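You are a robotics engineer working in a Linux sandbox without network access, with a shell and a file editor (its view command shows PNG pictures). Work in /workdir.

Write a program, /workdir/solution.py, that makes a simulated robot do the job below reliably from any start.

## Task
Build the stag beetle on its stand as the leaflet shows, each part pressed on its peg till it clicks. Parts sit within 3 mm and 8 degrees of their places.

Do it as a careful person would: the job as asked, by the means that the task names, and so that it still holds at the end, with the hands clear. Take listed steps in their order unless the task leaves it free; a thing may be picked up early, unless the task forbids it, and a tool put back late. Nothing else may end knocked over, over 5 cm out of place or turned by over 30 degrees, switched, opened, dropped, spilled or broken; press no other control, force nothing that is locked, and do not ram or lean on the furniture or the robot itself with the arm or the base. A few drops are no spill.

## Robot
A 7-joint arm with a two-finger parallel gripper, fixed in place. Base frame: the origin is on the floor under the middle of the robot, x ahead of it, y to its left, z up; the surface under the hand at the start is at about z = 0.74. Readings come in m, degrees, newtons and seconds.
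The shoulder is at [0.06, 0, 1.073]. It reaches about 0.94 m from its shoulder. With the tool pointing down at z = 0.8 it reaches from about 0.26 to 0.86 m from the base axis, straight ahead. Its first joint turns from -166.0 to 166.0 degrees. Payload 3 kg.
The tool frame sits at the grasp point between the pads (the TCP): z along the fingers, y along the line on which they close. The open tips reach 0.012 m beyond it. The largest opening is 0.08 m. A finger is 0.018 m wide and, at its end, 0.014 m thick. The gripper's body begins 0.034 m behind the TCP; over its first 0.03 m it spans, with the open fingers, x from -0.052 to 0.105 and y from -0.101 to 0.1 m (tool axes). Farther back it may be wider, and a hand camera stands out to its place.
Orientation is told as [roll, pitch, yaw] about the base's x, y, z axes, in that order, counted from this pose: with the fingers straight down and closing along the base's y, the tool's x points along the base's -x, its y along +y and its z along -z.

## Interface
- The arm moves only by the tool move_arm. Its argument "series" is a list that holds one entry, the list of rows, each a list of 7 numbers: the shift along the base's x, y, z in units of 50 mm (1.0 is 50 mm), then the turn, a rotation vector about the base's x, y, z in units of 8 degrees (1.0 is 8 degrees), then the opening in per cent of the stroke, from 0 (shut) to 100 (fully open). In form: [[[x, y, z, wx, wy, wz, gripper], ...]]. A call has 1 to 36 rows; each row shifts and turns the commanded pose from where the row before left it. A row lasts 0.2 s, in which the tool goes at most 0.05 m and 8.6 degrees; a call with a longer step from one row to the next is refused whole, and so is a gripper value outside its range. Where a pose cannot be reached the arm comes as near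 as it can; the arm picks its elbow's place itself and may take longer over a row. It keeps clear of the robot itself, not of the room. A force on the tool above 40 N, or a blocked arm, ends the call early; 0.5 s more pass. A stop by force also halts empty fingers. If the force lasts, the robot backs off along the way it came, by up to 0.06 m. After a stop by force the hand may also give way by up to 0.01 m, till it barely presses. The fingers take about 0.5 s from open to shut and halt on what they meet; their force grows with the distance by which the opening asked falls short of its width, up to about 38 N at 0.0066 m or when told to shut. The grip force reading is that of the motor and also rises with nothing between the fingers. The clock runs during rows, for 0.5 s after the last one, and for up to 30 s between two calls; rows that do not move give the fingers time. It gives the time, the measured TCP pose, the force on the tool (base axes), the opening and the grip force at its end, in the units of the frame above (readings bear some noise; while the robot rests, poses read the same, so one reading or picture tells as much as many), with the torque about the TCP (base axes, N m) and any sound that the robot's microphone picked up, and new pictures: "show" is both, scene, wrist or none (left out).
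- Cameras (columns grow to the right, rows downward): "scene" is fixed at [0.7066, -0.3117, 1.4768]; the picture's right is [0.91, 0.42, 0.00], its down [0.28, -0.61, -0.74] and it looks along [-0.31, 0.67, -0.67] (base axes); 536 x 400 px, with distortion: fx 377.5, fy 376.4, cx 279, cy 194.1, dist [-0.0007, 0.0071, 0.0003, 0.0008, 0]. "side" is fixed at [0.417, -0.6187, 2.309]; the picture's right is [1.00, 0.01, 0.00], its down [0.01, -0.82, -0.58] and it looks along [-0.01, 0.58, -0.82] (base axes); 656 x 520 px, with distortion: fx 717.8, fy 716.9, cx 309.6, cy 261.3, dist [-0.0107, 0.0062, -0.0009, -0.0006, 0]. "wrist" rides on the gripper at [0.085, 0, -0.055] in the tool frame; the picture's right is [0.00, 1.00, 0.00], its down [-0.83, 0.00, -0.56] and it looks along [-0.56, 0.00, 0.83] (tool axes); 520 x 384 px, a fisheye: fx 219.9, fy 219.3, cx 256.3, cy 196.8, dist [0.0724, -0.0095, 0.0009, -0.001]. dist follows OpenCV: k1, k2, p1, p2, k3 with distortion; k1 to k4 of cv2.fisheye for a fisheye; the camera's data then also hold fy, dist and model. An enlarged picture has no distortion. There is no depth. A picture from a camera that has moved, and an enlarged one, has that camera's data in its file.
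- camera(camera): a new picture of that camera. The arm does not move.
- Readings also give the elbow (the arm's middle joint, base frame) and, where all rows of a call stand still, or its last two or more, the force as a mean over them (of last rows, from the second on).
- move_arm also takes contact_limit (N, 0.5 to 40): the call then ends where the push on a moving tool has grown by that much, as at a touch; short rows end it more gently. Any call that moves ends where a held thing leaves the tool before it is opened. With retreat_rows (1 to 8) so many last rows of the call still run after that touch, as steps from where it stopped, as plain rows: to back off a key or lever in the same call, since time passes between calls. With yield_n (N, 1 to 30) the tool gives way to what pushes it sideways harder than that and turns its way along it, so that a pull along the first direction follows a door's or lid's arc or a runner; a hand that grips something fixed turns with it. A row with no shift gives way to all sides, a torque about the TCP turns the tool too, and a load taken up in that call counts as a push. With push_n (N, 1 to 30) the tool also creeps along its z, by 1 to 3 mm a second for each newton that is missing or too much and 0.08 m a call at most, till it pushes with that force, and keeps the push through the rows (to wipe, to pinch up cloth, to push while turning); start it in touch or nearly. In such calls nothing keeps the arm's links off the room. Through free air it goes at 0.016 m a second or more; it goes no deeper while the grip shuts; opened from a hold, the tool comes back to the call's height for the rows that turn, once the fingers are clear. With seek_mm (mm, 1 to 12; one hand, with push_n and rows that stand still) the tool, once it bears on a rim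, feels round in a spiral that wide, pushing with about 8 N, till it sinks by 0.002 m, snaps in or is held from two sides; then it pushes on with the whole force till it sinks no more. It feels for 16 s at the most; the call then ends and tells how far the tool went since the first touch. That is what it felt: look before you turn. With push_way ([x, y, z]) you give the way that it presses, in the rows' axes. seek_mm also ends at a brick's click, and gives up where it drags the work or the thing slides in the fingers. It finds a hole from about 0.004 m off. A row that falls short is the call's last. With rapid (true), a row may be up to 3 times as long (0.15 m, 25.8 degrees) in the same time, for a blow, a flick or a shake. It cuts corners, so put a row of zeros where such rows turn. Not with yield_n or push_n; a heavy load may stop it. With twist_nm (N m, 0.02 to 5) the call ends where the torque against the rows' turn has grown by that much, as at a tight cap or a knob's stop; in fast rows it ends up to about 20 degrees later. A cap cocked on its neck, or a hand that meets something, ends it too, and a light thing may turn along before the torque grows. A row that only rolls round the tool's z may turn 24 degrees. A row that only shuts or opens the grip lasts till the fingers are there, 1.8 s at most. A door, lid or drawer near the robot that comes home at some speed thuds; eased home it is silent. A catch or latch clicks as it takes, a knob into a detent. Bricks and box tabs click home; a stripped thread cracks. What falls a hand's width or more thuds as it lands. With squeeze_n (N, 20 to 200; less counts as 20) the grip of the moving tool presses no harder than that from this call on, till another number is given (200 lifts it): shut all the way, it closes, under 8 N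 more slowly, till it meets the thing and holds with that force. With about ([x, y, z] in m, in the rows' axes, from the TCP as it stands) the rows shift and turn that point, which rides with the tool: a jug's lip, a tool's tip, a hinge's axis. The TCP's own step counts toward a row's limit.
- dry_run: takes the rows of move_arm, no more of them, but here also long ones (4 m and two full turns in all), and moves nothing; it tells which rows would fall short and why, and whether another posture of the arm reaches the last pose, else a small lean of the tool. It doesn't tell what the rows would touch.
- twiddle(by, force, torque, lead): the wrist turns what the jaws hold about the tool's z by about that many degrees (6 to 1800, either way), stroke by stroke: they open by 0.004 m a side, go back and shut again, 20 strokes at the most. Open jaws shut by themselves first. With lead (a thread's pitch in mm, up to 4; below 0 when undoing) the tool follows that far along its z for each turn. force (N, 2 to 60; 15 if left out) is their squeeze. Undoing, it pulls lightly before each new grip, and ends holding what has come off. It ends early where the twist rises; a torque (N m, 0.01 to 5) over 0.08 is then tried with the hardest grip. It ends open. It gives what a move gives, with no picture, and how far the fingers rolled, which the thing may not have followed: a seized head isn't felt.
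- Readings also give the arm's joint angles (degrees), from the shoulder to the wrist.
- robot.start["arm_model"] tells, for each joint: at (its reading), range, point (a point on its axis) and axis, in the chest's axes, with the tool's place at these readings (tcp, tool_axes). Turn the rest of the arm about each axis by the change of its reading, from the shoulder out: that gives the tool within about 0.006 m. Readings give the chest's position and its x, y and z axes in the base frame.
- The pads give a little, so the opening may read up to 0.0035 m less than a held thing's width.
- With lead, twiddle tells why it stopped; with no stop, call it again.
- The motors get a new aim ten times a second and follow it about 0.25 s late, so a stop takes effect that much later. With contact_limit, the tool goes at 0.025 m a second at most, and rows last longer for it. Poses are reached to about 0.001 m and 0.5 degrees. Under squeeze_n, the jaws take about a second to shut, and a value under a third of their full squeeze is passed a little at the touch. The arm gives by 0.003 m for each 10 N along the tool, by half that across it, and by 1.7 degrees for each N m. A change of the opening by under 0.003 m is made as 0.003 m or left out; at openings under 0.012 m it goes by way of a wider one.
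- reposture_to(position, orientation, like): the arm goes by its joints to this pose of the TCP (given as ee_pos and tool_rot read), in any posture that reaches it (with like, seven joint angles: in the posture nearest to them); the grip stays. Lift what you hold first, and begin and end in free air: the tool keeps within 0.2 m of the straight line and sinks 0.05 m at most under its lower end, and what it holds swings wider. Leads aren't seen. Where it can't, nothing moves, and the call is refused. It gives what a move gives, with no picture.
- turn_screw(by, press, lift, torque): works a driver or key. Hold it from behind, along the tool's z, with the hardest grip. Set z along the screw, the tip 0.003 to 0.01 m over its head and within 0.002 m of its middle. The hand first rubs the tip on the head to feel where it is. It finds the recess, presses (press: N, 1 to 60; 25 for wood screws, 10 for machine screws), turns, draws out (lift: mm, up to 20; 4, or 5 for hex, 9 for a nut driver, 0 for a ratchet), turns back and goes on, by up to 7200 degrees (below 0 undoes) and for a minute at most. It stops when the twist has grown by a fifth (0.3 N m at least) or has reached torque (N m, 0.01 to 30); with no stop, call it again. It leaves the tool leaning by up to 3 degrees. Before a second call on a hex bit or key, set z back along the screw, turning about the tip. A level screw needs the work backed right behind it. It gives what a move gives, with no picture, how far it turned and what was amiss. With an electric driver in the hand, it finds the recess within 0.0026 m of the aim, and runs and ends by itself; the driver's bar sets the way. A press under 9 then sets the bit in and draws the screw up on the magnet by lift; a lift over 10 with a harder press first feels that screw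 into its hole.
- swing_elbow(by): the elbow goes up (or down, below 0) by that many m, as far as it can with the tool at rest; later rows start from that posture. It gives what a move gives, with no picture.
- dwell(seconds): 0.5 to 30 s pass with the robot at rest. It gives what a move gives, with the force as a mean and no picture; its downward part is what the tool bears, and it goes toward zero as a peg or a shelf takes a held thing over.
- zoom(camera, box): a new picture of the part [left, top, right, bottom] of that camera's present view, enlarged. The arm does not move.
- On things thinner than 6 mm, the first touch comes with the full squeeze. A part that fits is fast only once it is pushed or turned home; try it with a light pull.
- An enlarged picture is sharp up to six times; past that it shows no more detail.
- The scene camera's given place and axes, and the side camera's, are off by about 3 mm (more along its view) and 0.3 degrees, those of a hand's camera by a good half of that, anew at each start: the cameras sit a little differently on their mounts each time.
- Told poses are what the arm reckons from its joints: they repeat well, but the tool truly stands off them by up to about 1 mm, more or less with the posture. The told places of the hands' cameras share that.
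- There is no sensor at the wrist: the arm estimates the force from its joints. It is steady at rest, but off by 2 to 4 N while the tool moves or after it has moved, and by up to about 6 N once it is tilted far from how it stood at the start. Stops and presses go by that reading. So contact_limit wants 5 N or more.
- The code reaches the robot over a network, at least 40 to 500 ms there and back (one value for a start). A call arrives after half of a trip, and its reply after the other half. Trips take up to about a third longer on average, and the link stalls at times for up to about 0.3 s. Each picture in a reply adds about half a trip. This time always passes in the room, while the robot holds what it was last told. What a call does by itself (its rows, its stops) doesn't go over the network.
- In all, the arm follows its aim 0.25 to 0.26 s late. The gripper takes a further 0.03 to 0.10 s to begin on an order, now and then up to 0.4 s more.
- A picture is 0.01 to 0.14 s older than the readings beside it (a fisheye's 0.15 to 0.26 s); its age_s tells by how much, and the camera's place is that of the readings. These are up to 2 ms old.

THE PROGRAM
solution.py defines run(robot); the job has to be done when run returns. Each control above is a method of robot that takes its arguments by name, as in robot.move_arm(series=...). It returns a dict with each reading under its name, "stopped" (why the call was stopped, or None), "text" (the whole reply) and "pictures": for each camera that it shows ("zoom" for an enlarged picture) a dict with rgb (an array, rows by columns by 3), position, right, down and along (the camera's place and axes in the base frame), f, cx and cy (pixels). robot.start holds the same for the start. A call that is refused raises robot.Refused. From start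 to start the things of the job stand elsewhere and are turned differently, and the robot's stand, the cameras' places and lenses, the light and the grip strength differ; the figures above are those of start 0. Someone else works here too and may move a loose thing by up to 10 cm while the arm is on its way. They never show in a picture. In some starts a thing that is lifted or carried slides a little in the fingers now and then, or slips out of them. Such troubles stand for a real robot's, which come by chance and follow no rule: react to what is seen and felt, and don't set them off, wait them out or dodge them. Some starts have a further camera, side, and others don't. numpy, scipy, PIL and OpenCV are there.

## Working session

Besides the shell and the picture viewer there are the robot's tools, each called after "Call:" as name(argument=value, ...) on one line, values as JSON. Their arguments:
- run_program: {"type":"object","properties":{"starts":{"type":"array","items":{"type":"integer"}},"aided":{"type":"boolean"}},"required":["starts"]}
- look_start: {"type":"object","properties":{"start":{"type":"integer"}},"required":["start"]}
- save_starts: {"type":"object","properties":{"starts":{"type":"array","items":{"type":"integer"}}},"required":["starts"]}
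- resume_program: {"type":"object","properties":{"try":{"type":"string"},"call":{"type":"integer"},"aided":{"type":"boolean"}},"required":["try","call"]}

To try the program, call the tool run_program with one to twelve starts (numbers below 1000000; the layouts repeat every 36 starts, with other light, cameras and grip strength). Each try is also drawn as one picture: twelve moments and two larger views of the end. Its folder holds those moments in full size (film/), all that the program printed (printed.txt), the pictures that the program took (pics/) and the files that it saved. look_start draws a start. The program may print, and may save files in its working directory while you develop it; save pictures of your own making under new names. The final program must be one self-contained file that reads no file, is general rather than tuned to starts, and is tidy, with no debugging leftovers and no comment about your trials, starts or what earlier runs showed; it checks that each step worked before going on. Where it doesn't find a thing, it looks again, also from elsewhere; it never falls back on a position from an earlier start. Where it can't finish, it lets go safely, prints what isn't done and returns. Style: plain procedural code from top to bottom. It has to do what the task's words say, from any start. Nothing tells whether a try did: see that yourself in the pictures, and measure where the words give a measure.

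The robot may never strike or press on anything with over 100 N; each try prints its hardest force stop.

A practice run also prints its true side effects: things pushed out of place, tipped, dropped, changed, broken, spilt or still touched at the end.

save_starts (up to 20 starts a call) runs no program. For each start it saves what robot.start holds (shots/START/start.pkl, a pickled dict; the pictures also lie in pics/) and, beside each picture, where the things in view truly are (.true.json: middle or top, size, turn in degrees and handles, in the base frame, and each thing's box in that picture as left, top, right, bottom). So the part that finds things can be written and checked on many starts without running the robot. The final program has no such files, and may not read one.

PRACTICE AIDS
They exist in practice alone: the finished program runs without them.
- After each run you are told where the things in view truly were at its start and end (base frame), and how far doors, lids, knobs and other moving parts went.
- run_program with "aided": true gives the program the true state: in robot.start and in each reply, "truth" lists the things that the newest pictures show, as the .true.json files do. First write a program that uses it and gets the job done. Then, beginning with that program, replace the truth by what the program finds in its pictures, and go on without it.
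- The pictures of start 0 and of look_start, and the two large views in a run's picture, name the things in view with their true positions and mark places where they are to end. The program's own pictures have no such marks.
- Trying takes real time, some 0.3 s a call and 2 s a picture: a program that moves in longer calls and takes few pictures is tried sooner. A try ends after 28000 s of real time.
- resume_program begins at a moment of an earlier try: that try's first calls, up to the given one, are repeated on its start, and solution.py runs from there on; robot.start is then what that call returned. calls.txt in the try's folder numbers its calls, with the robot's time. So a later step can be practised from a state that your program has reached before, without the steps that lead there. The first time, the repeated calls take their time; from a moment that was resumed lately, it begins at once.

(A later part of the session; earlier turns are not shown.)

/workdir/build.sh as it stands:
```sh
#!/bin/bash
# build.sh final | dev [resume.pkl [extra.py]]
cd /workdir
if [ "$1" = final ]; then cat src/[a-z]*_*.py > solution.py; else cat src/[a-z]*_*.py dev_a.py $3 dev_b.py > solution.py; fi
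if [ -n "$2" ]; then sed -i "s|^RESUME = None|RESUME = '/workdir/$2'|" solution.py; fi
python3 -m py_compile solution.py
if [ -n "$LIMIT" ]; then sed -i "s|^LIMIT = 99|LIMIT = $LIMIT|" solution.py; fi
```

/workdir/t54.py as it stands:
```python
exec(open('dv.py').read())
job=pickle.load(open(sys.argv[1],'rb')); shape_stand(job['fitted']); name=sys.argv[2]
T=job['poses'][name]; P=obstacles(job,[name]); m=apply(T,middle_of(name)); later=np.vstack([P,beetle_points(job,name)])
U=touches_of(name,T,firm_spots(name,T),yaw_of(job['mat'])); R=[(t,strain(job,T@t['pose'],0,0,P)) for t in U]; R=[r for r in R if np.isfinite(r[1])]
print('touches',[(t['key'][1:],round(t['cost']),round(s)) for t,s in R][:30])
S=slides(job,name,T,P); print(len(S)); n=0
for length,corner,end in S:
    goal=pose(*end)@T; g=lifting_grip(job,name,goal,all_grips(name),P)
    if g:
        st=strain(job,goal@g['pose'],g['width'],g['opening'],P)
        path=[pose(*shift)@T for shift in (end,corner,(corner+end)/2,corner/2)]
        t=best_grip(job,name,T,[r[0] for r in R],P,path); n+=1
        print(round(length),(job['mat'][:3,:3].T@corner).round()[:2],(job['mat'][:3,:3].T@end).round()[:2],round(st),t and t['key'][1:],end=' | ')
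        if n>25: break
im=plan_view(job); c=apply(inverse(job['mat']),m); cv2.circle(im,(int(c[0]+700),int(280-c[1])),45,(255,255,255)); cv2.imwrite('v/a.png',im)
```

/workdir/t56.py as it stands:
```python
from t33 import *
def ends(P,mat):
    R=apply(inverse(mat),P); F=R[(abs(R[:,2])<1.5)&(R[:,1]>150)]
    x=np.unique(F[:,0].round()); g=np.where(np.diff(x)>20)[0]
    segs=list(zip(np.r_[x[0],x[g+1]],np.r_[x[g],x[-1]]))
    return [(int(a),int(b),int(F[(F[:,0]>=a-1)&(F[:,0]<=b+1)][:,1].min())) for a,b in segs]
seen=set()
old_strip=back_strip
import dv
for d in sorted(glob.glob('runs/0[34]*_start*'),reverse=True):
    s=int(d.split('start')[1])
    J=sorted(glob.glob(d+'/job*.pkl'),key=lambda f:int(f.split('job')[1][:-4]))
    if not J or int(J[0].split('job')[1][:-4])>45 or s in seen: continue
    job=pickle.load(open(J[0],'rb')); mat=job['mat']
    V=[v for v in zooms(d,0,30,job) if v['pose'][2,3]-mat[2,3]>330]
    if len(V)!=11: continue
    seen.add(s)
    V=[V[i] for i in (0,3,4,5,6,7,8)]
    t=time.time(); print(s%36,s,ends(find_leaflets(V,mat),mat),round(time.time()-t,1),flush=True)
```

```bash
cd /workdir && rm -rf src_ctx11 && cp -r src src_ctx11 && awk 'length>120' src/*_*.py; ./build.sh dev && cat dg.sh dev_a.py dev_b.py
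```

```text
#!/bin/bash
# dg.sh NNN : digest of only the unusual lines of a batch
for d in runs/$1_start*; do echo "--- $d $(tail -1 $d/printed.txt | cut -c1-40)"; python3 tr.py $d | grep -E "FAILED|NOT SEEN|NOSIGHT|limit|OUTOFREACH|NO WAY|Trace|Error|survey False|survey True \['|rel[^|]*rel|thud|lost" | sed -E 's/ TRAVEL FAILED//g; s/ relocate [a-z ]+ (True|False)//g; s/ ?:+ the held thing left the tool; th?@/ SLIP@/g; s/\.0([],])/\1/g' | cut -c1-${2:-600}; done


import pickle, time as _time, sys as _sys, traceback as _tb
_LOG = open("trace.txt", "w"); _FITS = []; _J = {}; _T0 = _time.time()
def dlog(*a):
    print(*a, file=_LOG, flush=True)
def _r(a, n=1):
    return np.round(np.asarray(a, float), n).tolist()
class Spy:
    def __init__(self, robot):
        self._r = robot; self.start = robot.start; self.Refused = robot.Refused; self.n = _J.get("n", 0); self.truth = {}
    def __getattr__(self, name):
        def call(**kw):
            r = getattr(self._r, name)(**kw); self.n += 1
            f = _sys._getframe(1); chain = []
            while f and len(chain) < 4 and f.f_code.co_name != "run":
                if f.f_code.co_name not in ("move", "wrapped", "<listcomp>"): chain.append(f.f_code.co_name)
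                f = f.f_back
            s = f"#{self.n} {'' if name == 'move_arm' else name} {'<'.join(chain[:2])}"
            if "series" in kw: s += f" r{len(kw['series'][0])}" + "".join(f" {k[:1]}{v}" for k, v in kw.items() if k != "series")
            if "ee_pos" in r and name != "zoom":
                s += f" t{r['t']:.0f} p{_r(np.array(r['ee_pos']) * 1e3)} F{_r(r.get('mean force', r['wrist_force']), 0)} w{r['grip_width'] * 1e3:.1f}"
                if "travel" in chain: s += f" q{[int(q) for q in r['joint angles']]}"
            if r.get("heard"): s += f" HEARD {r['heard']}"
            if r["stopped"]: s += f" STOP {str(r['stopped'])[:70]}"
            if "out of reach" in r["text"]: s += " OUTOFREACH"
            for p in r.get("pictures", {}).values(): p["n"] = self.n
            for t in r.get("truth", []):
                now = (*np.round(np.array(t["centre"]) * 1e3).astype(int).tolist(), int(t["yaw"]), t["tilt"]); old = self.truth.get(t["name"], now)
                if np.abs(np.subtract(now, old)).max() > 1: s += f" [{t['name']} {now}]"
                if np.abs(np.subtract(now, old)).max() > 1 or t["name"] not in self.truth: self.truth[t["name"]] = now
            dlog(s.replace(", ", ","))
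            return r
        return call
def _light(v):
    return {k: x for k, x in v.items() if k not in ("rgb", "soft")}
def _wrap(fname, after=None, before=None):
    f = globals()[fname]
    def wrapped(*a, **k):
        if before: before(*a, **k)
        out = f(*a, **k)
        if after: after(out, *a, **k)
        return out
    globals()[fname] = wrapped
def _refit(out, views, name, T, others, pivot, spread, search=None, coarse=0):
    if coarse or spread[0] == 4 or spread == (1, 1, 0.01, 0.01, 0.01, 0.01): return
    D = inverse(pivot) @ out @ inverse(T) @ pivot
    _FITS.append(([_light(v) for v in views], name, T, others, pivot, spread, search, out, list(_J["job"]["fitted"])))
    dlog(f"    fit{len(_FITS) - 1} {name} {_r(D[:3, 3], 2)} {_r(rotation_of(D))} share {edge_share(views[-1], name, out, [*others, *views[-1]['fingers']])[0]:.2f}".replace(", ", ","))
def _work(job, name):
    _J["job"] = job
    dlog(f"== {name} real{_time.time() - _T0:.0f}s lost{sorted(job['lost'])} call{job['robot'].n}")
    pickle.dump({**job, "robot": None, "n": job["robot"].n}, open(f"job{job['robot'].n}.pkl", "wb")) if SAVE else 0
    pickle.dump(_FITS, open("fits.pkl", "wb"))
def _gr(job, name, grip, *a):
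    _J["job"] = job; U = grip["pose"] @ DOWN
    dlog(f"  {_sys._getframe(2).f_code.co_name}: {name} {tuple(_r(grip['key'][1:]))} lean{rotation_of(pose(yaw=-yaw_of(U)) @ U)[1]:.0f} cost{grip['cost']:.0f} at{_r(apply(inverse(job['mat']), apply(job['poses'][name], middle_of(name))), 0)}")
def _sight(out, job, name, radius, pitch=0):
    D = inverse(job["poses"]["stand"] @ SEATS[name]) @ job["tool"] @ job["in hand"]; G = job["in hand"] @ job["grip"]["pose"]
    dlog(f"    sight {bool(out)} rel{_r(D[:3, 3])}{_r(rotation_of(D))} grip{_r(G[:3, 3])}{_r(rotation_of(G))}".replace(", ", ","))
SAVE = True
_wrap("refit", _refit); _wrap("work_on", before=_work); _wrap("close_in", before=_gr); _wrap("sight", _sight); _wrap("measure_hold", lambda out, *a: dlog(f"    hold {out:.2f}"))
_wrap("survey", lambda out, job: dlog("survey", out, [n for n in ORDER if n not in job["poses"]], "table", _r(job["mat"][2, 3], 2), "corr", _r(job["correction"][:3, 3]), _r(rotation_of(job["correction"]), 2)))
_wrap("level_stand", lambda out, job, *a: dlog("    levels", _r(job["levels"][-1], 2), _r(job["mat"][2, 3], 2), "stand", _r(job["stand levels"][-1], 2), _r(job["poses"]["stand"][2, 3], 2)))
_wrap("look_over", lambda out, job, *p: dlog("  look_over lost", sorted(job["lost"])))
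_wrap("travel", lambda out, job, *a, **k: out or dlog("  TRAVEL FAILED"))
_wrap("lower_onto_peg", lambda out, *a: out or dlog("  LOWER FAILED"))
_wrap("seen_on_peg", lambda out, *a: out or dlog("  NOT SEEN ON PEG"))
_wrap("take_hold", lambda out, *a: out or dlog("  HOLD FAILED"))
_wrap("relocate", lambda out, job, name, g: dlog("  relocate", name, out))
def _lr(H):
    U = H @ DOWN; y = U[:3, 1]; roll = np.degrees(np.arcsin(y[2]))
    return round(rotation_of(twist(turn=(-roll, 0, 0)) @ pose(yaw=-np.degrees(np.arctan2(-y[0], y[1]))) @ U)[1]), round(roll)
_DROPS = []
def _seek(out, job, name, views, point):
    dlog(f"  seek {name} {out[0]:.2f} at{_r(apply(out[1], middle_of(name)), 0)} tilt{tilt_of(out[1]):.0f} truth{job['robot'].truth.get(name) or job['robot'].truth.get('beetle ' + name)}".replace(", ", ","))
    _DROPS.append((name, [_light(v) for v in views], {**job, "robot": None, "poses": dict(job["poses"]), "lost": set(job["lost"]), "fitted": list(job["fitted"])}, dict(job["robot"].truth)))
    pickle.dump(_DROPS, open("drops.pkl", "wb"))
_wrap("seek", _seek)
_wrap("set_upright", lambda out, job, name: out or dlog("  NO WAY TO SET UPRIGHT", name))
_wrap("lay_down", before=lambda job, spot: tilt_of(spot) > 1 and dlog(f"  tumble w{job['grip']['width']:.0f} from{_lr(job['source'] @ job['grip']['pose'])} to{_lr(spot @ job['grip']['pose'])} tilt{tilt_of(spot):.0f}".replace(", ", ",")))
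LIMIT = 99
def _limit(job, name):
    if len(job["fitted"]) >= _J.setdefault("first", len(job["fitted"])) + LIMIT: raise SystemError("limit")
_wrap("work_on", before=_limit)
RESUME = None
if RESUME:
    _J.update(pickle.load(open(RESUME, "rb")))
    def begin(robot):
        job = {"on peg": None, "misses": 0, "guesses": {}, "refuted": [], **_J, "robot": robot}; shape_stand(job["fitted"]); return job
    def survey(job):
        return True
    _find = find
    def find(job, name):
        return name in job["fitted"] or _find(job, name)
_run = globals().get("_run", run)
def run(robot):
    try:
        _run(Spy(robot))
    except Exception:
        dlog(_tb.format_exc()); print(_tb.format_exc()[-200:])
    pickle.dump(_FITS, open("fits.pkl", "wb")); dlog(f"end real{_time.time() - _T0:.0f}s")
```

Call:
run_program(starts=[97,108,41,42,43,85,88,99,102,103], aided=true)

```text
start 97: the program ran to its end; ended at 1013 s after 322 calls; force stops 0; side effects: none; picture: runs/047_start97/film.png
truly, at the start (base frame, m): beetle stand middle [0.551, 0.251, 0.762], turned -43.0 degrees; beetle abdomen middle [0.812, -0.059, 0.751], turned -32.0 degrees; beetle thorax middle [0.259, 0.451, 0.759], turned 167.0 degrees; neck shield middle [0.859, 0.01, 0.754], turned -75.0 degrees; beetle head middle [0.4, 0.689, 0.752], turned -121.0 degrees; name plate middle [0.829, -0.119, 0.747], turned -135.0 degrees; left front leg middle [0.492, 0.367, 0.746], turned -37.0 degrees; left middle leg middle [0.358, 0.392, 0.746], turned -40.0 degrees; left hind leg middle [0.396, 0.291, 0.746], turned -76.0 degrees; left jaw middle [0.541, 0.602, 0.746], turned 146.0 degrees; left feeler middle [0.363, 0.5, 0.746], turned -40.0 degrees; left wing middle [0.537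, 0.455, 0.745], turned -37.0 degrees; left wing case middle [0.448, 0.573, 0.748], turned -47.0 degrees; right front leg middle [0.677, 0.204, 0.746], turned -43.0 degrees; right middle leg middle [0.666, 0.022, 0.746], turned -26.0 degrees; right hind leg middle [0.61, 0.087, 0.746], turned -13.0 degrees
truly, at the end (base frame, m): beetle stand middle [0.551, 0.251, 0.762], turned -42.0 degrees; beetle abdomen middle [0.812, -0.059, 0.751], turned -32.0 degrees; beetle thorax middle [0.259, 0.451, 0.759], turned 167.0 degrees; neck shield middle [0.859, 0.01, 0.754], turned -75.0 degrees; beetle head middle [0.4, 0.689, 0.752], turned -121.0 degrees; name plate middle [0.829, -0.119, 0.747], turned -135.0 degrees; left front leg middle [0.567, 0.347, 0.782], turned -43.0 degrees; left middle leg middle [0.5, 0.291, 0.782], turned -42.0 degrees; left hind leg middle [0.478, 0.247, 0.782], turned -42.0 degrees; left jaw middle [0.458, 0.676, 0.746], turned -172.0 degrees; left feeler middle [0.363, 0.5, 0.746], turned -40.0 degrees; left wing middle [0.441, 0.497, 0.745], turned -37.0 degrees; left wing case middle [0.448, 0.573, 0.748], turned -47.0 degrees; right front leg middle [0.645, 0.276, 0.782], turned -42.0 degrees; right middle leg middle [0.595, 0.204, 0.782], turned -43.0 degrees; right hind leg middle [0.552, 0.178, 0.782], turned -43.0 degrees
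Not fitted: left jaw, right jaw, left feeler, right feeler, thorax, abdomen, head, neck shield, name plate, left wing, right wing, left wing case, right wing case

start 108: the program ran to its end; ended at 1225 s after 571 calls; force stops 0; side effects: none; picture: runs/047_start108/film.png
truly, at the start (base frame, m): beetle stand middle [0.375, 0.421, 0.762], turned -46.0 degrees; beetle abdomen middle [0.602, 0.143, 0.751], turned 125.0 degrees; beetle thorax middle [0.085, 0.627, 0.759], turned -55.0 degrees; neck shield middle [0.778, 0.36, 0.754], turned -4.0 degrees; beetle head middle [0.011, 0.684, 0.752], turned 142.0 degrees; name plate middle [0.732, 0.197, 0.747], turned 129.0 degrees; left front leg middle [0.315, 0.544, 0.746], turned -37.0 degrees; left middle leg middle [0.189, 0.582, 0.746], turned -51.0 degrees; left hind leg middle [0.223, 0.47, 0.746], turned -75.0 degrees; left jaw middle [0.253, 0.714, 0.746], turned -138.0 degrees; left feeler middle [0.231, 0.649, 0.746], turned -45.0 degrees; left wing middle [0.363, 0.624, 0.745], turned -44.0 degrees; left wing case middle [0.137, 0.769, 0.748], turned -148.0 degrees; right front leg middle [0.516, 0.374, 0.746], turned -54.0 degrees; right middle leg middle [0.528, 0.213, 0.746], turned -36.0 degrees; right hind leg middle [0.445, 0.249, 0.746], turned -6.0 degrees
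truly, at the end (base frame, m): beetle stand middle [0.375, 0.418, 0.762], turned -46.0 degrees; beetle abdomen middle [0.34, 0.385, 0.787], turned -46.0 degrees; beetle thorax middle [0.381, 0.423, 0.796], turned -45.0 degrees; neck shield middle [0.411, 0.452, 0.79], turned -47.0 degrees; beetle head middle [0.436, 0.476, 0.788], turned -47.0 degrees; name plate middle [0.306, 0.351, 0.766], turned -46.0 degrees; left front leg middle [0.398, 0.513, 0.782], turned -46.0 degrees; left middle leg middle [0.327, 0.462, 0.782], turned -46.0 degrees; left hind leg middle [0.302, 0.419, 0.782], turned -46.0 degrees; left jaw middle [0.453, 0.519, 0.782], turned -47.0 degrees; left feeler middle [0.417, 0.514, 0.782], turned -46.0 degrees; left wing middle [0.313, 0.451, 0.8], turned -45.0 degrees; left wing case middle [0.354, 0.482, 0.814], turned -46.0 degrees; right front leg middle [0.471, 0.437, 0.782], turned -46.0 degrees; right middle leg middle [0.417, 0.368, 0.782], turned -47.0 degrees; right hind leg middle [0.373, 0.345, 0.782], turned -46.0 degrees
The beetle is built.

start 41: the program ran to its end; ended at 1255 s after 595 calls; force stops 0; side effects: none; picture: runs/047_start41/film.png
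truly, at the start (base frame, m): beetle stand middle [0.437, 0.414, 0.762], turned -43.0 degrees; beetle abdomen middle [0.629, 0.033, 0.751], turned 55.0 degrees; beetle thorax middle [0.12, 0.624, 0.759], turned 25.0 degrees; neck shield middle [0.748, 0.131, 0.754], turned -81.0 degrees; beetle head middle [0.267, 0.719, 0.752], turned -44.0 degrees; name plate middle [0.653, 0.119, 0.747], turned -74.0 degrees; left front leg middle [0.34, 0.521, 0.746], turned -37.0 degrees; left middle leg middle [0.187, 0.526, 0.746], turned -57.0 degrees; left hind leg middle [0.242, 0.447, 0.746], turned -73.0 degrees; left jaw middle [0.294, 0.586, 0.746], turned -48.0 degrees; left feeler middle [0.237, 0.634, 0.746], turned -21.0 degrees; left wing middle [0.382, 0.632, 0.745], turned -51.0 degrees; left wing case middle [0.364, 0.756, 0.748], turned 138.0 degrees; right front leg middle [0.574, 0.324, 0.746], turned -42.0 degrees; right middle leg middle [0.55, 0.163, 0.746], turned -41.0 degrees; right hind leg middle [0.481, 0.219, 0.746], turned -5.0 degrees
truly, at the end (base frame, m): beetle stand middle [0.425, 0.4, 0.762], turned -44.0 degrees; beetle abdomen middle [0.391, 0.366, 0.787], turned -44.0 degrees; beetle thorax middle [0.431, 0.406, 0.796], turned -44.0 degrees; neck shield middle [0.459, 0.436, 0.79], turned -44.0 degrees; beetle head middle [0.484, 0.461, 0.788], turned -45.0 degrees; name plate middle [0.358, 0.331, 0.766], turned -44.0 degrees; left front leg middle [0.444, 0.496, 0.782], turned -44.0 degrees; left middle leg middle [0.376, 0.442, 0.782], turned -44.0 degrees; left hind leg middle [0.352, 0.399, 0.782], turned -44.0 degrees; left jaw middle [0.499, 0.505, 0.782], turned -44.0 degrees; left feeler middle [0.463, 0.498, 0.782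], turned -44.0 degrees; left wing middle [0.362, 0.432, 0.8], turned -44.0 degrees; left wing case middle [0.402, 0.464, 0.814], turned -44.0 degrees; right front leg middle [0.52, 0.422, 0.782], turned -44.0 degrees; right middle leg middle [0.469, 0.352, 0.782], turned -44.0 degrees; right hind leg middle [0.425, 0.327, 0.782], turned -45.0 degrees
The beetle is built.

start 42: the program ran to its end; ended at 1191 s after 580 calls; force stops 0; side effects: none; picture: runs/047_start42/film.png
truly, at the start (base frame, m): beetle stand middle [0.486, 0.297, 0.762], turned -50.0 degrees; beetle abdomen middle [0.757, 0.165, 0.751], turned 44.0 degrees; beetle thorax middle [0.191, 0.578, 0.759], turned 23.0 degrees; neck shield middle [0.674, 0.014, 0.754], turned 34.0 degrees; beetle head middle [0.298, 0.662, 0.752], turned -124.0 degrees; name plate middle [0.855, 0.288, 0.747], turned 17.0 degrees; left front leg middle [0.434, 0.428, 0.746], turned -39.0 degrees; left middle leg middle [0.296, 0.423, 0.746], turned -53.0 degrees; left hind leg middle [0.329, 0.364, 0.746], turned -75.0 degrees; left jaw middle [0.372, 0.75, 0.746], turned -59.0 degrees; left feeler middle [0.314, 0.559, 0.746], turned -86.0 degrees; left wing middle [0.485, 0.515, 0.745], turned -37.0 degrees; left wing case middle [0.421, 0.619, 0.748], turned -131.0 degrees; right front leg middle [0.623, 0.246, 0.746], turned -44.0 degrees; right middle leg middle [0.733, 0.285, 0.746], turned 126.0 degrees; right hind leg middle [0.547, 0.154, 0.746], turned -9.0 degrees
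truly, at the end (base frame, m): beetle stand middle [0.486, 0.296, 0.762], turned -50.0 degrees; beetle abdomen middle [0.448, 0.265, 0.787], turned -52.0 degrees; beetle thorax middle [0.491, 0.301, 0.796], turned -51.0 degrees; neck shield middle [0.523, 0.327, 0.79], turned -52.0 degrees; beetle head middle [0.55, 0.349, 0.788], turned -50.0 degrees; name plate middle [0.411, 0.234, 0.766], turned -51.0 degrees; left front leg middle [0.515, 0.389, 0.782], turned -51.0 degrees; left middle leg middle [0.441, 0.343, 0.782], turned -50.0 degrees; left hind leg middle [0.413, 0.302, 0.782], turned -50.0 degrees; left jaw middle [0.57, 0.391, 0.782], turned -51.0 degrees; left feeler middle [0.534, 0.388, 0.782], turned -50.0 degrees; left wing middle [0.427, 0.335, 0.8], turned -51.0 degrees; left wing case middle [0.47, 0.361, 0.814], turned -51.0 degrees; right front leg middle [0.582, 0.307, 0.782], turned -51.0 degrees; right middle leg middle [0.523, 0.243, 0.782], turned -51.0 degrees; right hind leg middle [0.477, 0.223, 0.782], turned -51.0 degrees
The beetle is built.

start 43: the program ran to its end; ended at 1756 s after 593 calls; force stops 0; side effects: none; picture: runs/047_start43/film.png
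truly, at the start (base frame, m): beetle stand middle [0.507, 0.122, 0.762], turned -91.0 degrees; beetle abdomen middle [0.469, -0.246, 0.751], turned -75.0 degrees; beetle thorax middle [0.374, 0.509, 0.759], turned 143.0 degrees; neck shield middle [0.622, -0.198, 0.754], turned 113.0 degrees; beetle head middle [0.476, 0.513, 0.752], turned 27.0 degrees; name plate middle [0.387, -0.27, 0.747], turned 114.0 degrees; left front leg middle [0.518, 0.253, 0.746], turned -82.0 degrees; left middle leg middle [0.429, 0.379, 0.746], turned -80.0 degrees; left hind leg middle [0.39, 0.275, 0.746], turned -120.0 degrees; left jaw middle [0.719, 0.408, 0.746], turned -104.0 degrees; left feeler middle [0.556, 0.406, 0.746], turned -78.0 degrees; left wing middle [0.621, 0.281, 0.745], turned -93.0 degrees; left wing case middle [0.632, 0.444, 0.748], turned 87.0 degrees; right front leg middle [0.527, 0.0, 0.746], turned -90.0 degrees; right middle leg middle [0.42, -0.133, 0.746], turned -77.0 degrees; right hind leg middle [0.39, -0.025, 0.746], turned -51.0 degrees
truly, at the end (base frame, m): beetle stand middle [0.488, 0.123, 0.762], turned -91.0 degrees; beetle abdomen middle [0.469, -0.164, 0.751], turned -74.0 degrees; beetle thorax middle [0.374, 0.509, 0.759], turned 143.0 degrees; neck shield middle [0.622, -0.198, 0.754], turned 113.0 degrees; beetle head middle [0.476, 0.513, 0.752], turned 27.0 degrees; name plate middle [0.387, -0.27, 0.747], turned 114.0 degrees; left front leg middle [0.571, 0.175, 0.782], turned -91.0 degrees; left middle leg middle [0.485, 0.188, 0.782], turned -91.0 degrees; left hind leg middle [0.437, 0.175, 0.782], turned -91.0 degrees; left jaw middle [0.614, 0.141, 0.782], turned -91.0 degrees; left feeler middle [0.585, 0.162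, 0.782], turned -91.0 degrees; left wing middle [0.553, 0.282, 0.745], turned -91.0 degrees; left wing case middle [0.632, 0.444, 0.748], turned 87.0 degrees; right front leg middle [0.57, 0.069, 0.782], turned -91.0 degrees; right middle leg middle [0.483, 0.059, 0.782], turned -91.0 degrees; right hind leg middle [0.435, 0.073, 0.782], turned -91.0 degrees
Not fitted: right feeler, thorax, abdomen, head, neck shield, name plate, left wing, right wing, left wing case, right wing case

start 85: the program ran to its end; ended at 1402 s after 596 calls; force stops 0; side effects: none; picture: runs/047_start85/film.png
truly, at the start (base frame, m): beetle stand middle [0.517, 0.169, 0.762], turned -84.0 degrees; beetle abdomen middle [0.461, -0.244, 0.751], turned -41.0 degrees; beetle thorax middle [0.459, 0.557, 0.759], turned -121.0 degrees; neck shield middle [0.691, -0.117, 0.754], turned -154.0 degrees; beetle head middle [0.446, 0.651, 0.752], turned -16.0 degrees; name plate middle [0.572, -0.13, 0.747], turned -24.0 degrees; left front leg middle [0.567, 0.311, 0.746], turned -78.0 degrees; left middle leg middle [0.436, 0.43, 0.746], turned -94.0 degrees; left hind leg middle [0.44, 0.325, 0.746], turned -120.0 degrees; left jaw middle [0.582, 0.397, 0.746], turned -97.0 degrees; left feeler middle [0.551, 0.471, 0.746], turned -114.0 degrees; left wing middle [0.674, 0.358, 0.745], turned -99.0 degrees; left wing case middle [0.682, 0.502, 0.748], turned -84.0 degrees; right front leg middle [0.575, 0.041, 0.746], turned -96.0 degrees; right middle leg middle [0.458, -0.1, 0.746], turned -77.0 degrees; right hind leg middle [0.437, 0.02, 0.746], turned -52.0 degrees
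truly, at the end (base frame, m): beetle stand middle [0.517, 0.169, 0.762], turned -85.0 degrees; beetle abdomen middle [0.469, 0.165, 0.787], turned -85.0 degrees; beetle thorax middle [0.524, 0.17, 0.796], turned -85.0 degrees; neck shield middle [0.566, 0.174, 0.79], turned -85.0 degrees; beetle head middle [0.6, 0.177, 0.788], turned -85.0 degrees; name plate middle [0.421, 0.16, 0.766], turned -84.0 degrees; left front leg middle [0.594, 0.23, 0.782], turned -85.0 degrees; left middle leg middle [0.506, 0.233, 0.782], turned -84.0 degrees; left hind leg middle [0.46, 0.215, 0.782], turned -85.0 degrees; left jaw middle [0.64, 0.201, 0.782], turned -85.0 degrees; left feeler middle [0.609, 0.219, 0.782], turned -84.0 degrees; left wing middle [0.489, 0.235, 0.8], turned -85.0 degrees; left wing case middle [0.54, 0.233, 0.814], turned -85.0 degrees; right front leg middle [0.604, 0.125, 0.782], turned -84.0 degrees; right middle leg middle [0.519, 0.104, 0.782], turned -84.0 degrees; right hind leg middle [0.469, 0.114, 0.782], turned -85.0 degrees
The beetle is built.

start 88: the program ran to its end; ended at 1486 s after 635 calls; force stops 0; side effects: none; picture: runs/047_start88/film.png
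truly, at the start (base frame, m): beetle stand middle [0.388, 0.51, 0.762], turned -49.0 degrees; beetle abdomen middle [0.605, 0.174, 0.751], turned 163.0 degrees; beetle thorax middle [0.059, 0.659, 0.759], turned -39.0 degrees; neck shield middle [0.701, 0.225, 0.754], turned 17.0 degrees; beetle head middle [0.093, 0.744, 0.752], turned -75.0 degrees; name plate middle [0.533, 0.101, 0.747], turned -48.0 degrees; left front leg middle [0.28, 0.58, 0.746], turned -37.0 degrees; left middle leg middle [0.146, 0.572, 0.746], turned -55.0 degrees; left hind leg middle [0.187, 0.506, 0.746], turned -75.0 degrees; left jaw middle [0.229, 0.644, 0.746], turned -52.0 degrees; left feeler middle [0.173, 0.681, 0.746], turned -72.0 degrees; left wing middle [0.344, 0.673, 0.745], turned -41.0 degrees; left wing case middle [0.223, 0.786, 0.748], turned 120.0 degrees; right front leg middle [0.503, 0.381, 0.746], turned -52.0 degrees; right middle leg middle [0.471, 0.224, 0.746], turned -22.0 degrees; right hind leg middle [0.405, 0.295, 0.746], turned -9.0 degrees
truly, at the end (base frame, m): beetle stand middle [0.348, 0.424, 0.762], turned -50.0 degrees; beetle abdomen middle [0.311, 0.393, 0.787], turned -50.0 degrees; beetle thorax middle [0.354, 0.429, 0.796], turned -50.0 degrees; neck shield middle [0.386, 0.456, 0.79], turned -50.0 degrees; beetle head middle [0.413, 0.478, 0.788], turned -51.0 degrees; name plate middle [0.274, 0.362, 0.766], turned -50.0 degrees; left front leg middle [0.377, 0.517, 0.782], turned -50.0 degrees; left middle leg middle [0.303, 0.471, 0.782], turned -50.0 degrees; left hind leg middle [0.275, 0.43, 0.782], turned -50.0 degrees; left jaw middle [0.433, 0.52, 0.782], turned -51.0 degrees; left feeler middle [0.396, 0.517, 0.782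], turned -50.0 degrees; left wing middle [0.289, 0.462, 0.8], turned -50.0 degrees; left wing case middle [0.331, 0.489, 0.814], turned -49.0 degrees; right front leg middle [0.445, 0.436, 0.782], turned -50.0 degrees; right middle leg middle [0.386, 0.371, 0.782], turned -51.0 degrees; right hind leg middle [0.34, 0.352, 0.782], turned -51.0 degrees
The beetle is built.

start 99: the program ran to its end; ended at 1484 s after 588 calls; force stops 0; side effects: none; picture: runs/047_start99/film.png
truly, at the start (base frame, m): beetle stand middle [0.494, -0.245, 0.762], turned -138.0 degrees; beetle abdomen middle [0.219, -0.534, 0.751], turned -38.0 degrees; beetle thorax middle [0.765, 0.12, 0.759], turned 165.0 degrees; neck shield middle [0.326, -0.653, 0.754], turned 147.0 degrees; beetle head middle [0.865, -0.212, 0.752], turned -154.0 degrees; name plate middle [0.115, -0.447, 0.747], turned -120.0 degrees; left front leg middle [0.633, -0.196, 0.746], turned -129.0 degrees; left middle leg middle [0.659, -0.02, 0.746], turned -161.0 degrees; left hind leg middle [0.541, -0.081, 0.746], turned -165.0 degrees; left jaw middle [0.821, -0.044, 0.746], turned -41.0 degrees; left feeler middle [0.724, -0.112, 0.746], turned -111.0 degrees; left wing middle [0.723, -0.233, 0.745], turned -129.0 degrees; left wing case middle [0.917, -0.105, 0.748], turned 130.0 degrees; right front leg middle [0.43, -0.375, 0.746], turned -136.0 degrees; right middle leg middle [0.303, -0.408, 0.746], turned -132.0 degrees; right hind leg middle [0.33, -0.295, 0.746], turned -95.0 degrees
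truly, at the end (base frame, m): beetle stand middle [0.493, -0.244, 0.762], turned -138.0 degrees; beetle abdomen middle [0.46, -0.208, 0.787], turned -138.0 degrees; beetle thorax middle [0.498, -0.25, 0.796], turned -138.0 degrees; neck shield middle [0.526, -0.281, 0.79], turned -138.0 degrees; beetle head middle [0.549, -0.307, 0.788], turned -139.0 degrees; name plate middle [0.428, -0.173, 0.766], turned -138.0 degrees; left front leg middle [0.587, -0.27, 0.782], turned -138.0 degrees; left middle leg middle [0.538, -0.197, 0.782], turned -138.0 degrees; left hind leg middle [0.496, -0.171, 0.782], turned -138.0 degrees; left jaw middle [0.592, -0.324, 0.782], turned -138.0 degrees; left feeler middle [0.588, -0.289, 0.782], turned -138.0 degrees; left wing middle [0.529, -0.183, 0.8], turned -138.0 degrees; left wing case middle [0.557, -0.225, 0.814], turned -138.0 degrees; right front leg middle [0.509, -0.341, 0.782], turned -138.0 degrees; right middle leg middle [0.442, -0.284, 0.782], turned -139.0 degrees; right hind leg middle [0.42, -0.24, 0.782], turned -138.0 degrees
The beetle is built.

start 102: the program ran to its end; ended at 1422 s after 608 calls; force stops 0; side effects: none; picture: runs/047_start102/film.png
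truly, at the start (base frame, m): beetle stand middle [0.381, 0.42, 0.762], turned -42.0 degrees; beetle abdomen middle [0.644, 0.104, 0.751], turned 126.0 degrees; beetle thorax middle [-0.003, 0.693, 0.759], turned -145.0 degrees; neck shield middle [0.747, 0.206, 0.754], turned 96.0 degrees; beetle head middle [0.314, 0.549, 0.752], turned 150.0 degrees; name plate middle [0.613, 0.027, 0.747], turned 109.0 degrees; left front leg middle [0.389, 0.605, 0.746], turned 146.0 degrees; left middle leg middle [0.156, 0.517, 0.746], turned -43.0 degrees; left hind leg middle [0.231, 0.476, 0.746], turned -72.0 degrees; left jaw middle [0.112, 0.676, 0.746], turned 58.0 degrees; left feeler middle [0.217, 0.662, 0.746], turned -50.0 degrees; left wing middle [0.502, 0.54, 0.745], turned 139.0 degrees; left wing case middle [0.274, 0.743, 0.748], turned 104.0 degrees; right front leg middle [0.507, 0.361, 0.746], turned -38.0 degrees; right middle leg middle [0.535, 0.173, 0.746], turned -52.0 degrees; right hind leg middle [0.436, 0.264, 0.746], turned -4.0 degrees
truly, at the end (base frame, m): beetle stand middle [0.381, 0.42, 0.762], turned -41.0 degrees; beetle abdomen middle [0.349, 0.384, 0.787], turned -41.0 degrees; beetle thorax middle [0.386, 0.426, 0.796], turned -41.0 degrees; neck shield middle [0.413, 0.457, 0.79], turned -41.0 degrees; beetle head middle [0.436, 0.483, 0.788], turned -42.0 degrees; name plate middle [0.317, 0.348, 0.766], turned -41.0 degrees; left front leg middle [0.395, 0.516, 0.782], turned -41.0 degrees; left middle leg middle [0.329, 0.459, 0.782], turned -41.0 degrees; left hind leg middle [0.308, 0.414, 0.782], turned -41.0 degrees; left jaw middle [0.449, 0.527, 0.782], turned -41.0 degrees; left feeler middle [0.414, 0.519, 0.782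], turned -41.0 degrees; left wing middle [0.316, 0.448, 0.8], turned -41.0 degrees; left wing case middle [0.354, 0.482, 0.814], turned -41.0 degrees; right front leg middle [0.475, 0.446, 0.782], turned -42.0 degrees; right middle leg middle [0.427, 0.374, 0.782], turned -41.0 degrees; right hind leg middle [0.384, 0.347, 0.782], turned -42.0 degrees
The beetle is built.

start 103: the program ran to its end; ended at 1544 s after 635 calls; force stops 0; side effects: none; picture: runs/047_start103/film.png
truly, at the start (base frame, m): beetle stand middle [0.614, 0.124, 0.762], turned -91.0 degrees; beetle abdomen middle [0.614, -0.237, 0.751], turned -76.0 degrees; beetle thorax middle [0.566, 0.479, 0.759], turned 156.0 degrees; neck shield middle [0.693, -0.184, 0.754], turned -88.0 degrees; beetle head middle [0.493, 0.464, 0.752], turned 96.0 degrees; name plate middle [0.605, -0.296, 0.747], turned -178.0 degrees; left front leg middle [0.689, 0.27, 0.746], turned 75.0 degrees; left middle leg middle [0.571, 0.367, 0.746], turned -91.0 degrees; left hind leg middle [0.54, 0.275, 0.746], turned -120.0 degrees; left jaw middle [0.731, 0.515, 0.746], turned -37.0 degrees; left feeler middle [0.654, 0.378, 0.746], turned -108.0 degrees; left wing middle [0.783, 0.27, 0.745], turned -87.0 degrees; left wing case middle [0.838, 0.427, 0.748], turned -53.0 degrees; right front leg middle [0.68, 0.005, 0.746], turned -91.0 degrees; right middle leg middle [0.575, -0.124, 0.746], turned -80.0 degrees; right hind leg middle [0.547, 0.0, 0.746], turned 101.0 degrees
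truly, at the end (base frame, m): beetle stand middle [0.613, 0.123, 0.762], turned -90.0 degrees; beetle abdomen middle [0.564, 0.123, 0.787], turned -90.0 degrees; beetle thorax middle [0.62, 0.123, 0.796], turned -90.0 degrees; neck shield middle [0.662, 0.123, 0.79], turned -90.0 degrees; beetle head middle [0.697, 0.123, 0.788], turned -90.0 degrees; name plate middle [0.516, 0.122, 0.766], turned -90.0 degrees; left front leg middle [0.695, 0.176, 0.782], turned -90.0 degrees; left middle leg middle [0.608, 0.187, 0.782], turned -89.0 degrees; left hind leg middle [0.56, 0.174, 0.782], turned -90.0 degrees; left jaw middle [0.739, 0.143, 0.782], turned -90.0 degrees; left feeler middle [0.709, 0.164, 0.782], turned -89.0 degrees; left wing middle [0.591, 0.19, 0.8], turned -90.0 degrees; left wing case middle [0.642, 0.184, 0.814], turned -90.0 degrees; right front leg middle [0.695, 0.07, 0.782], turned -90.0 degrees; right middle leg middle [0.608, 0.058, 0.782], turned -90.0 degrees; right hind leg middle [0.561, 0.071, 0.782], turned -90.0 degrees
The beetle is built.
```

```bash
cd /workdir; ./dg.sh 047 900
```

```text
--- runs/047_start102 The beetle is built.
left front leg #138: take(h295 l-8) |150 drag(left wing h-1 l0) |158 take(h180 l8) rel[0.4,0,4] | snap24
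right front leg #185: take(h16 l8) |197 drag(right wing h-1 l0) |205 take(h0 l0) rel[0.3,-0,3.8] | snap22
--- runs/047_start103 The beetle is built.
right middle leg #113: take(h0 l0) #121 SLIP@travel LOWER FAILED |121 lost['right middle leg'] seek right middle leg 0.90 at[586,-48,746] tilt0 truth(587,-47,746,-90,0) look take(h0 l0) rel[-0.6,-0.1,4.1] | snap22
left jaw #228: take(h90 l-16) #236 SLIP@travel LOWER FAILED |236 lost['left jaw'] seek left jaw 0.67 at[735,468,746] tilt0 truth(734,468,748,-44,7) look take(h270 l24) seek left jaw 0.59 at[734,467,748] tilt5 truth(734,468,748,-44,7) look HOLD FAILED |253 take(h90 l-8) tumble w14 from(-6,-6) to(-10,0) tilt2 seek left jaw 0.81 at[560,391,746] tilt0 truth(560,391,746,-43,0) look |271 take(h270 l0) #279 SLIP@travel LOWER FAILED |279 lost['left jaw'] seek left jaw 0.78 at[656,250,746] tilt0 truth(657,250,746,-88,0) look take(h270 l-8) rel[0.7,-0.9,4.1] | snap22
right wing case #596: take(h0 l-8) #604 SLIP@travel LOWER FAILED |604 lost['right wing case'] seek right wing case 0.91 at[833,-203,748] tilt0 truthNone look take(h0 l-8) rel[-0.1,0.1,4.5] snap16 |
--- runs/047_start108 The beetle is built.
right front leg #185: take(h0 l8) rel[-0.5,-0.3,3.9] | snap23
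--- runs/047_start41 The beetle is built.
left front leg #146: take(h164 l8) seek left front leg 0.96 at[294,454,746] tilt0 truth(293,453,746,-42,0) look HOLD FAILED |160 take(h164 l8) |172 take(h180 l0) rel[0.3,-0,4] | snap22
--- runs/047_start42 The beetle is built.
right hind leg #56: take(h0 l8) seek right hind leg 0.96 at[593,134,746] tilt0 truth(592,135,746,-14,0) look HOLD FAILED |70 take(h0 l0) rel[-0.6,-0.1,4.2] | snap24
--- runs/047_start43 Not fitted: right feeler, thorax, abdome
left front leg #145: take(h115 l0) |157 take(h180 l0) rel[0.2,-0,4.5] | snap24
left jaw #231: drag(left wing h-1 l-10) |239 take(h90 l-16) #247 SLIP@travel LOWER FAILED |247 lost['left jaw'] seek left jaw 0.60 at[667,397,754] tilt12 truth(665,398,752,-91,14) look take(h90 l-8) tumble w14 from(2,-7) to(-10,0) tilt2 seek left jaw 0.79 at[512,450,747] tilt0 truth(511,451,746,-71,0) look |272 take(h270 l16) rel[-0,-0,3.9] | snap19
right feeler #351: take(h0 l24) #359 SLIP@travel LOWER FAILED |359 lost['right feeler'] seek right feeler 0.70 at[579,78,774] tilt49 truthNone look NO WAY TO SET UPRIGHT right feeler |367 lost['right feeler'] seek right feeler 0.69 at[580,78,776] tilt49 truthNone look NO WAY TO SET UPRIGHT right feeler |375 lost['right feeler'] seek right feeler 0.71 at[580,79,776] tilt49 truthNone look NO WAY TO SET UPRIGHT right feeler |383 lost['right feeler'] seek right feeler 0.69 at[580,79,775] tilt48 truthNone look NO WAY TO SET UPRIGHT right feeler |391 lost['right feeler'] seek right feeler 0.69 at[580,78,776] tilt48 truthNone look NO WAY TO SET UPRIGHT right feeler |399 lost['right feeler'] seek right feeler 0.69 at[580,79,775] tilt49
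--- runs/047_start85 The beetle is built.
left front leg #135: drag(right feeler h-1 l0) |143 take(h180 l8) rel[-0.3,-0.1,3.7] | snap23
left jaw #229: take(right feeler h202 l0) |241 take(h90 l0) rel[0,-0.2,3.9] | snap23
--- runs/047_start88 The beetle is built.
left hind leg #30: take(stand h90 l0) look HOLD FAILED take(h180 l0) rel[0.1,-0.1,4.1] | snap24
left front leg #157: take(h180 l0) rel[-0.1,-0.2,4.1] | snap23
right jaw #266: take(h90 l0) #274 SLIP@travel LOWER FAILED |274 lost['right jaw'] seek right jaw 0.87 at[554,356,746] tilt0 truthNone look take(h90 l0) rel[-0,0.1,4.8] | snap25
left wing #478: take(h175 l8) rel[0,0.4,7.2] rel[0,0.4,7.3] rel[-0.1,0.4,7.2] rel[0.8,-0.5,7.4] LOWER FAILED |525 take(h175 l8) rel[-0.1,-0.1,6.9] #541:contact@set_in_place |543 snap21
--- runs/047_start97 Not fitted: left jaw, right jaw, left fe
left front leg #136: drag(left wing h-1 l0) |144 take(h115 l8) seek left front leg 1.00 at[439,436,746] tilt0 truth(440,436,746,-17,0) look HOLD FAILED |154 take(h180 l0) rel[0.1,-0.4,4] | snap23
right front leg #182: take(h16 l16) |194 take(h0 l0) rel[0.1,0.1,4.5] | snap20
left jaw #221: drag(right wing h-1 l-10) |229 drag(h-1 l-30) |237 take(h270 l-8) seek left jaw 0.73 at[471,677,746] tilt0 truth(470,680,746,171,0) look HOLD FAILED |251 drag(h-1 l-10) |259 take(h270 l-16) seek left jaw 0.48 at[471,675,746] tilt0 truth(469,676,746,171,0) look HOLD FAILED |269 drag(h-1 l-10) |277 take(h270 l-8) seek left jaw 0.68 at[465,671,746] tilt0 truth(466,672,746,171,0) look HOLD FAILED |287 drag(h-1 l-10) |295 take(h270 l-16) seek left jaw 0.46 at[457,675,755] tilt12 truth(458,676,746,-172,0) look HOLD FAILED |309 take(h0 l-23)
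--- runs/047_start99 The beetle is built.
right front leg #172: take(h0 l32) rel[0.2,0.1,4.2] | snap23
right jaw #243: drag(h-1 l0) seek right jaw 0.80 at[447,-507,746] tilt0 truthNone look |255 take(h56 l16) |268 take(h90 l0) rel[-0.2,0.3,4.4] | snap22
```

```bash
cd /workdir && python3 tr.py runs/047_start97 229 322 | cut -c1-220 | grep -v "fit[0-9]" | head -110; python3 t54.py runs/047_start97/job309.pkl "left jaw"
```

```text
#229  rise<drag r5 t638 p[735.5,185.2,801.6] F[0,-0,-2] w0.0
  relocate right wing True
== left jaw real1444s lost[] call229
  drag: left jaw (3, 0, -1.0) lean-30 cost36 at[-262, 210, 6]
#230  travel<close_in r26 t663 p[527.6,575.1,817.2] F[-0,1,-0] w0.0 q[84,54,-33,97,34,11,11]
#232  close_in<drag r4 c8 t667 p[526.4,575.6,778] F[1,2,-1] w0.0
#234  drag<relocate r4 c8 t669 p[526.5,575.7,763.1] F[-1,0,-0] w0.0
#235  drag<relocate r5 t671 p[526.6,576.1,762.4] F[-1,0,5] w0.0
#236  drag<relocate r23 c18 t677 p[455.9,646.7,761.8] F[1,-0,3] w0.0 [left jaw (475,670,746,146,0)]
#237  rise<drag r5 t679 p[454.6,646.1,809.2] F[-1,0,-1] w0.0
  relocate left jaw True
== left jaw real1523s lost[] call237
  take_hold: left jaw (-11, 44, 270.0) lean-8 cost10 at[-363, 211, 6]
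#238  travel<close_in r11 t684 p[466.6,662.7,808.6] F[-0,1,-1] w32.0 q[75,60,-24,70,28,46,-11]
#240  close_in<take_hold r4 c8 t687 p[470.4,656.8,769.5] F[1,-1,-1] w32.0
#242  take_hold<pick_up r6 c8 t690 p[471.1,657.9,754.6] F[0,0,-0] w32.0
#243  take_hold<pick_up r1 t692 p[471.9,659.7,761.8] F[1,-0,6] w0.0 [left jaw (470,680,746,171,0)]
#244  rise<back_off r1 t693 p[471.8,659.6,761.8] F[1,1,-2] w32.0
#245  rise<back_off r5 t695 p[470.4,657.2,804.5] F[1,0,-1] w32.0
#246  travel<look_at r29 t702 p[423.7,653,938.7] F[1,0,-0] w32.0 q[76,36,-16,93,-17,34,-118]
#248  travel<look_over r8 t705 p[458.3,538.1,939.2] F[0,0,-1] w32.0 q[73,24,-20,114,-21,23,-121]
#250  travel<look_over r8 t708 p[351.8,632.1,938.5] F[1,0,-1] w32.0 q[83,28,-17,105,-23,32,-109]
  TRAVEL FAILED
  TRAVEL FAILED
  seek left jaw 0.73 at[471,677,746] tilt0 truth(470,680,746,171,0)
  look_over lost []
  HOLD FAILED
  relocate left jaw True
== left jaw real1569s lost[] call251
  drag: left jaw (3, 1, -1.0) lean-10 cost16 at[-365, 214, 6]
#252  travel<close_in r26 t742 p[474,650.8,814.5] F[0,-0,-0] w0.0 q[77,58,-26,75,28,42,0]
#254  close_in<drag r4 c8 t746 p[472.4,651.7,776.6] F[0,-0,-1] w0.0
#256  drag<relocate r4 c8 t748 p[472.1,651.7,761.7] F[2,1,-1] w0.0
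#257  drag<relocate r5 t750 p[472.2,652.2,761.1] F[-1,-1,3] w0.0 [left jaw (472,679,746,171,0)]
#258  drag<relocate r6 c18 t752 p[458,637.6,758.7] F[1,1,-0] w0.0 [left jaw (469,676,746,171,0)]
#259  rise<drag r5 t754 p[458.1,637.2,807.9] F[-1,0,0] w0.0
  relocate left jaw True
== left jaw real1606s lost[] call259
  take_hold: left jaw (-11, 44, 270.0) lean-16 cost14 at[-367, 195, 6]
#260  travel<close_in r11 t759 p[458.2,652.1,809.8] F[1,1,-1] w32.0 q[68,52,-13,83,29,32,-42]
#262  rise<back_off r1 t761 p[458.2,652.1,809.8] F[1,2,-1] w32.0
#263  rise<back_off r5 t763 p[457.6,651,860] F[1,-1,-2] w32.0
#264  travel<look_at r24 t769 p[403.4,661.9,937.7] F[-0,1,-0] w32.0 q[82,39,-19,87,-16,45,-102]
#266  travel<look_over r7 t772 p[406.1,542.2,938.7] F[0,1,-1] w32.0 q[85,22,-25,115,-24,32,-99]
#268  travel<look_over r8 t775 p[329.2,660.3,937.5] F[1,1,-1] w32.0 q[89,35,-20,94,-19,45,-95]
  TRAVEL FAILED
  TRAVEL FAILED
  seek left jaw 0.48 at[471,675,746] tilt0 truth(469,676,746,171,0)
  look_over lost []
  HOLD FAILED
  relocate left jaw True
== left jaw real1640s lost[] call269
  drag: left jaw (3, 1, -1.0) lean-10 cost16 at[-364, 212, 6]
#270  travel<close_in r24 t809 p[475.4,649.1,816.2] F[1,-1,-2] w0.0 q[76,57,-26,75,27,42,0]
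#272  close_in<drag r4 c8 t812 p[470.7,648.7,776.6] F[1,1,-1] w0.0
#274  drag<relocate r4 c8 t815 p[470.1,649,761.2] F[0,0,-1] w0.0
#275  drag<relocate r5 t817 p[470.4,649.3,761.1] F[-1,-1,3] w0.0
#276  drag<relocate r9 c18 t820 p[449.1,627.9,757.9] F[-0,0,-1] w0.0 [left jaw (466,672,746,171,0)]
#277  rise<drag r5 t822 p[448.3,627.5,807.8] F[0,0,-4] w0.0
  relocate left jaw True
== left jaw real1676s lost[] call277
  take_hold: left jaw (-11, 44, 270.0) lean-8 cost10 at[-367, 182, 6]
#278  travel<close_in r11 t827 p[448.5,642.8,808.2] F[0,-0,-1] w32.0 q[71,53,-16,79,24,42,-36]
#280  rise<back_off r1 t828 p[448.5,642.7,808.1] F[-0,-0,-1] w32.0
#281  rise<back_off r5 t830 p[448.9,642.7,858.6] F[0,-0,-1] w32.0
#282  travel<look_at r21 t836 p[387,673.8,946.2] F[1,1,-2] w32.0 q[79,44,-16,74,-7,61,-90]
#284  travel<look_over r8 t839 p[349.3,559.9,945.5] F[-0,-1,-0] w32.0 q[83,22,-18,109,-14,48,-85]
#286  travel<look_over r8 t842 p[315.7,697,946] F[0,1,-0] w32.0 q[83,43,-13,74,-9,63,-84]
  TRAVEL FAILED
  TRAVEL FAILED
  seek left jaw 0.68 at[465,671,746] tilt0 truth(466,672,746,171,0)
  look_over lost []
  HOLD FAILED
  relocate left jaw True
== left jaw real1732s lost[] call287
  drag: left jaw (2, 0, -1.0) lean-10 cost14 at[-365, 206, 6]
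#288  travel<close_in r31 t878 p[476.4,654.6,817.3] F[-2,1,-1] w0.0 q[76,59,-26,73,25,44,11]
#290  close_in<drag r4 c8 t882 p[477,656.6,780] F[1,-0,-1] w0.0
#292  drag<relocate r5 c8 t885 p[476.4,656.4,763.3] F[0,1,-0] w0.0
#293  drag<relocate r5 t886 p[476.8,656.8,763.4] F[-0,-1,6] w0.0
#294  drag<relocate r4 c18 t888 p[469.9,649.6,762.1] F[1,1,4] w0.0
#295  rise<drag r5 t890 p[469.8,649,809.1] F[-0,0,-2] w0.0 [left jaw (464,671,746,171,0)]
  relocate left jaw True
== left jaw real1776s lost[] call295
  take_hold: left jaw (-11, 44, 270.0) lean-16 cost14 at[-366, 198, 6]
#296  travel<close_in r12 t896 p[460.6,653.5,809.5] F[-0,1,-2] w32.0 q[66,52,-10,82,26,32,-40]
#298  close_in<take_hold r4 c8 t899 p[464.6,658.7,770.6] F[2,1,-2] w32.0
#300  take_hold<pick_up r6 c8 t902 p[466,658.6,755] F[2,0,-1] w32.0
#301  take_hold<pick_up r1 t903 p[467.6,659.8,763] F[1,1,6] w0.0 [left jaw (458,676,746,-172,0)]
#302  rise<back_off r1 t905 p[467.4,659.9,763.2] F[1,1,-0] w32.0
#303  rise<back_off r5 t907 p[465.6,658.9,805.1] F[0,1,-3] w32.0
#304  travel<look_at r24 t913 p[411.9,668.8,937.4] F[1,1,-0] w32.0 q[77,40,-14,84,-20,46,-101]
#306  travel<look_over r8 t916 p[414,548.4,937.3] F[-0,1,-2] w32.0 q[78,23,-19,113,-27,33,-98]
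#308  travel<look_over r8 t919 p[337.4,666.9,937.8] F[-0,1,-1] w32.0 q[84,35,-15,92,-22,46,-94]
  TRAVEL FAILED
  TRAVEL FAILED
  seek left jaw 0.46 at[457,675,755] tilt12 truth(458,676,746,-172,0)
  look_over lost []
  HOLD FAILED
  relocate left jaw True
== left jaw real1821s lost[] call309
  take_hold: left jaw (4, -1, 0.0) lean-23 cost34 at[-374, 203, 15]
#310  travel<close_in r26 t954 p[446.6,654.4,819.8] F[-0,0,-0] w22.0 q[92,60,-38,82,14,35,32]
#312  rise<back_off r1 t956 p[446.6,654.4,819.8] F[-1,0,0] w22.0
#313  rise<back_off r5 t958 p[441.4,663.1,868.6] F[1,0,-1] w22.0
#314  travel<look_at r36 t966 p[424.2,610,938] F[-0,0,-0] w22.0 q[33,31,25,108,-18,18,-180]
#315  travel<look_at r4 t968 p[439.8,625.3,937.7] F[0,0,-1] w22.0 q[34,34,25,103,-18,20,-180]
  TRAVEL FAILED
#317  travel<look_over r6 t971 p[414.1,554.6,937.8] F[0,-0,0] w22.0 q[27,23,28,120,-14,13,-184]
#319  travel<look_over r8 t974 p[326.7,666.9,938.1] F[1,-0,-1] w22.0 q[49,30,19,106,-22,19,-166]
touches [((0, 1, -1), 34, 24), ((0, 1, -1), 22, 23), ((1, 0, -1), 37, 0), ((1, 0, -1), 37, 0), ((1, 0, -1), 27, 0), ((1, 1, -1), 34, 0), ((1, 1, -1), 24, 0), ((1, 1, -1), 32, 0), ((1, 1, -1), 22, 0), ((1, 1, -1), 33, 10), ((1, 1, -1), 23, 3), ((1, 2, -1), 54, 21), ((1, 3, -1), 49, 0), ((1, 3, -1), 49, 0), ((1, 3, -1), 49, 6), ((2, 0, -1), 34, 0), ((2, 0, -1), 24, 10), ((2, 0, -1), 34, 0), ((2, 0, -1), 24, 0), ((2, 0, -1), 14, 0), ((2, 0, -1), 4, 17), ((2, 0, -1), 34, 0), ((2, 0, -1), 24, 0), ((2, 0, -1), 14, 0), ((2, 0, -1), 4, 7), ((2, 1, -1), 34, 0), ((2, 1, -1), 24, 0), ((2, 1, -1), 14, 0), ((2, 1, -1), 4, 7), ((2, 1, -1), 34, 0)]
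34
```

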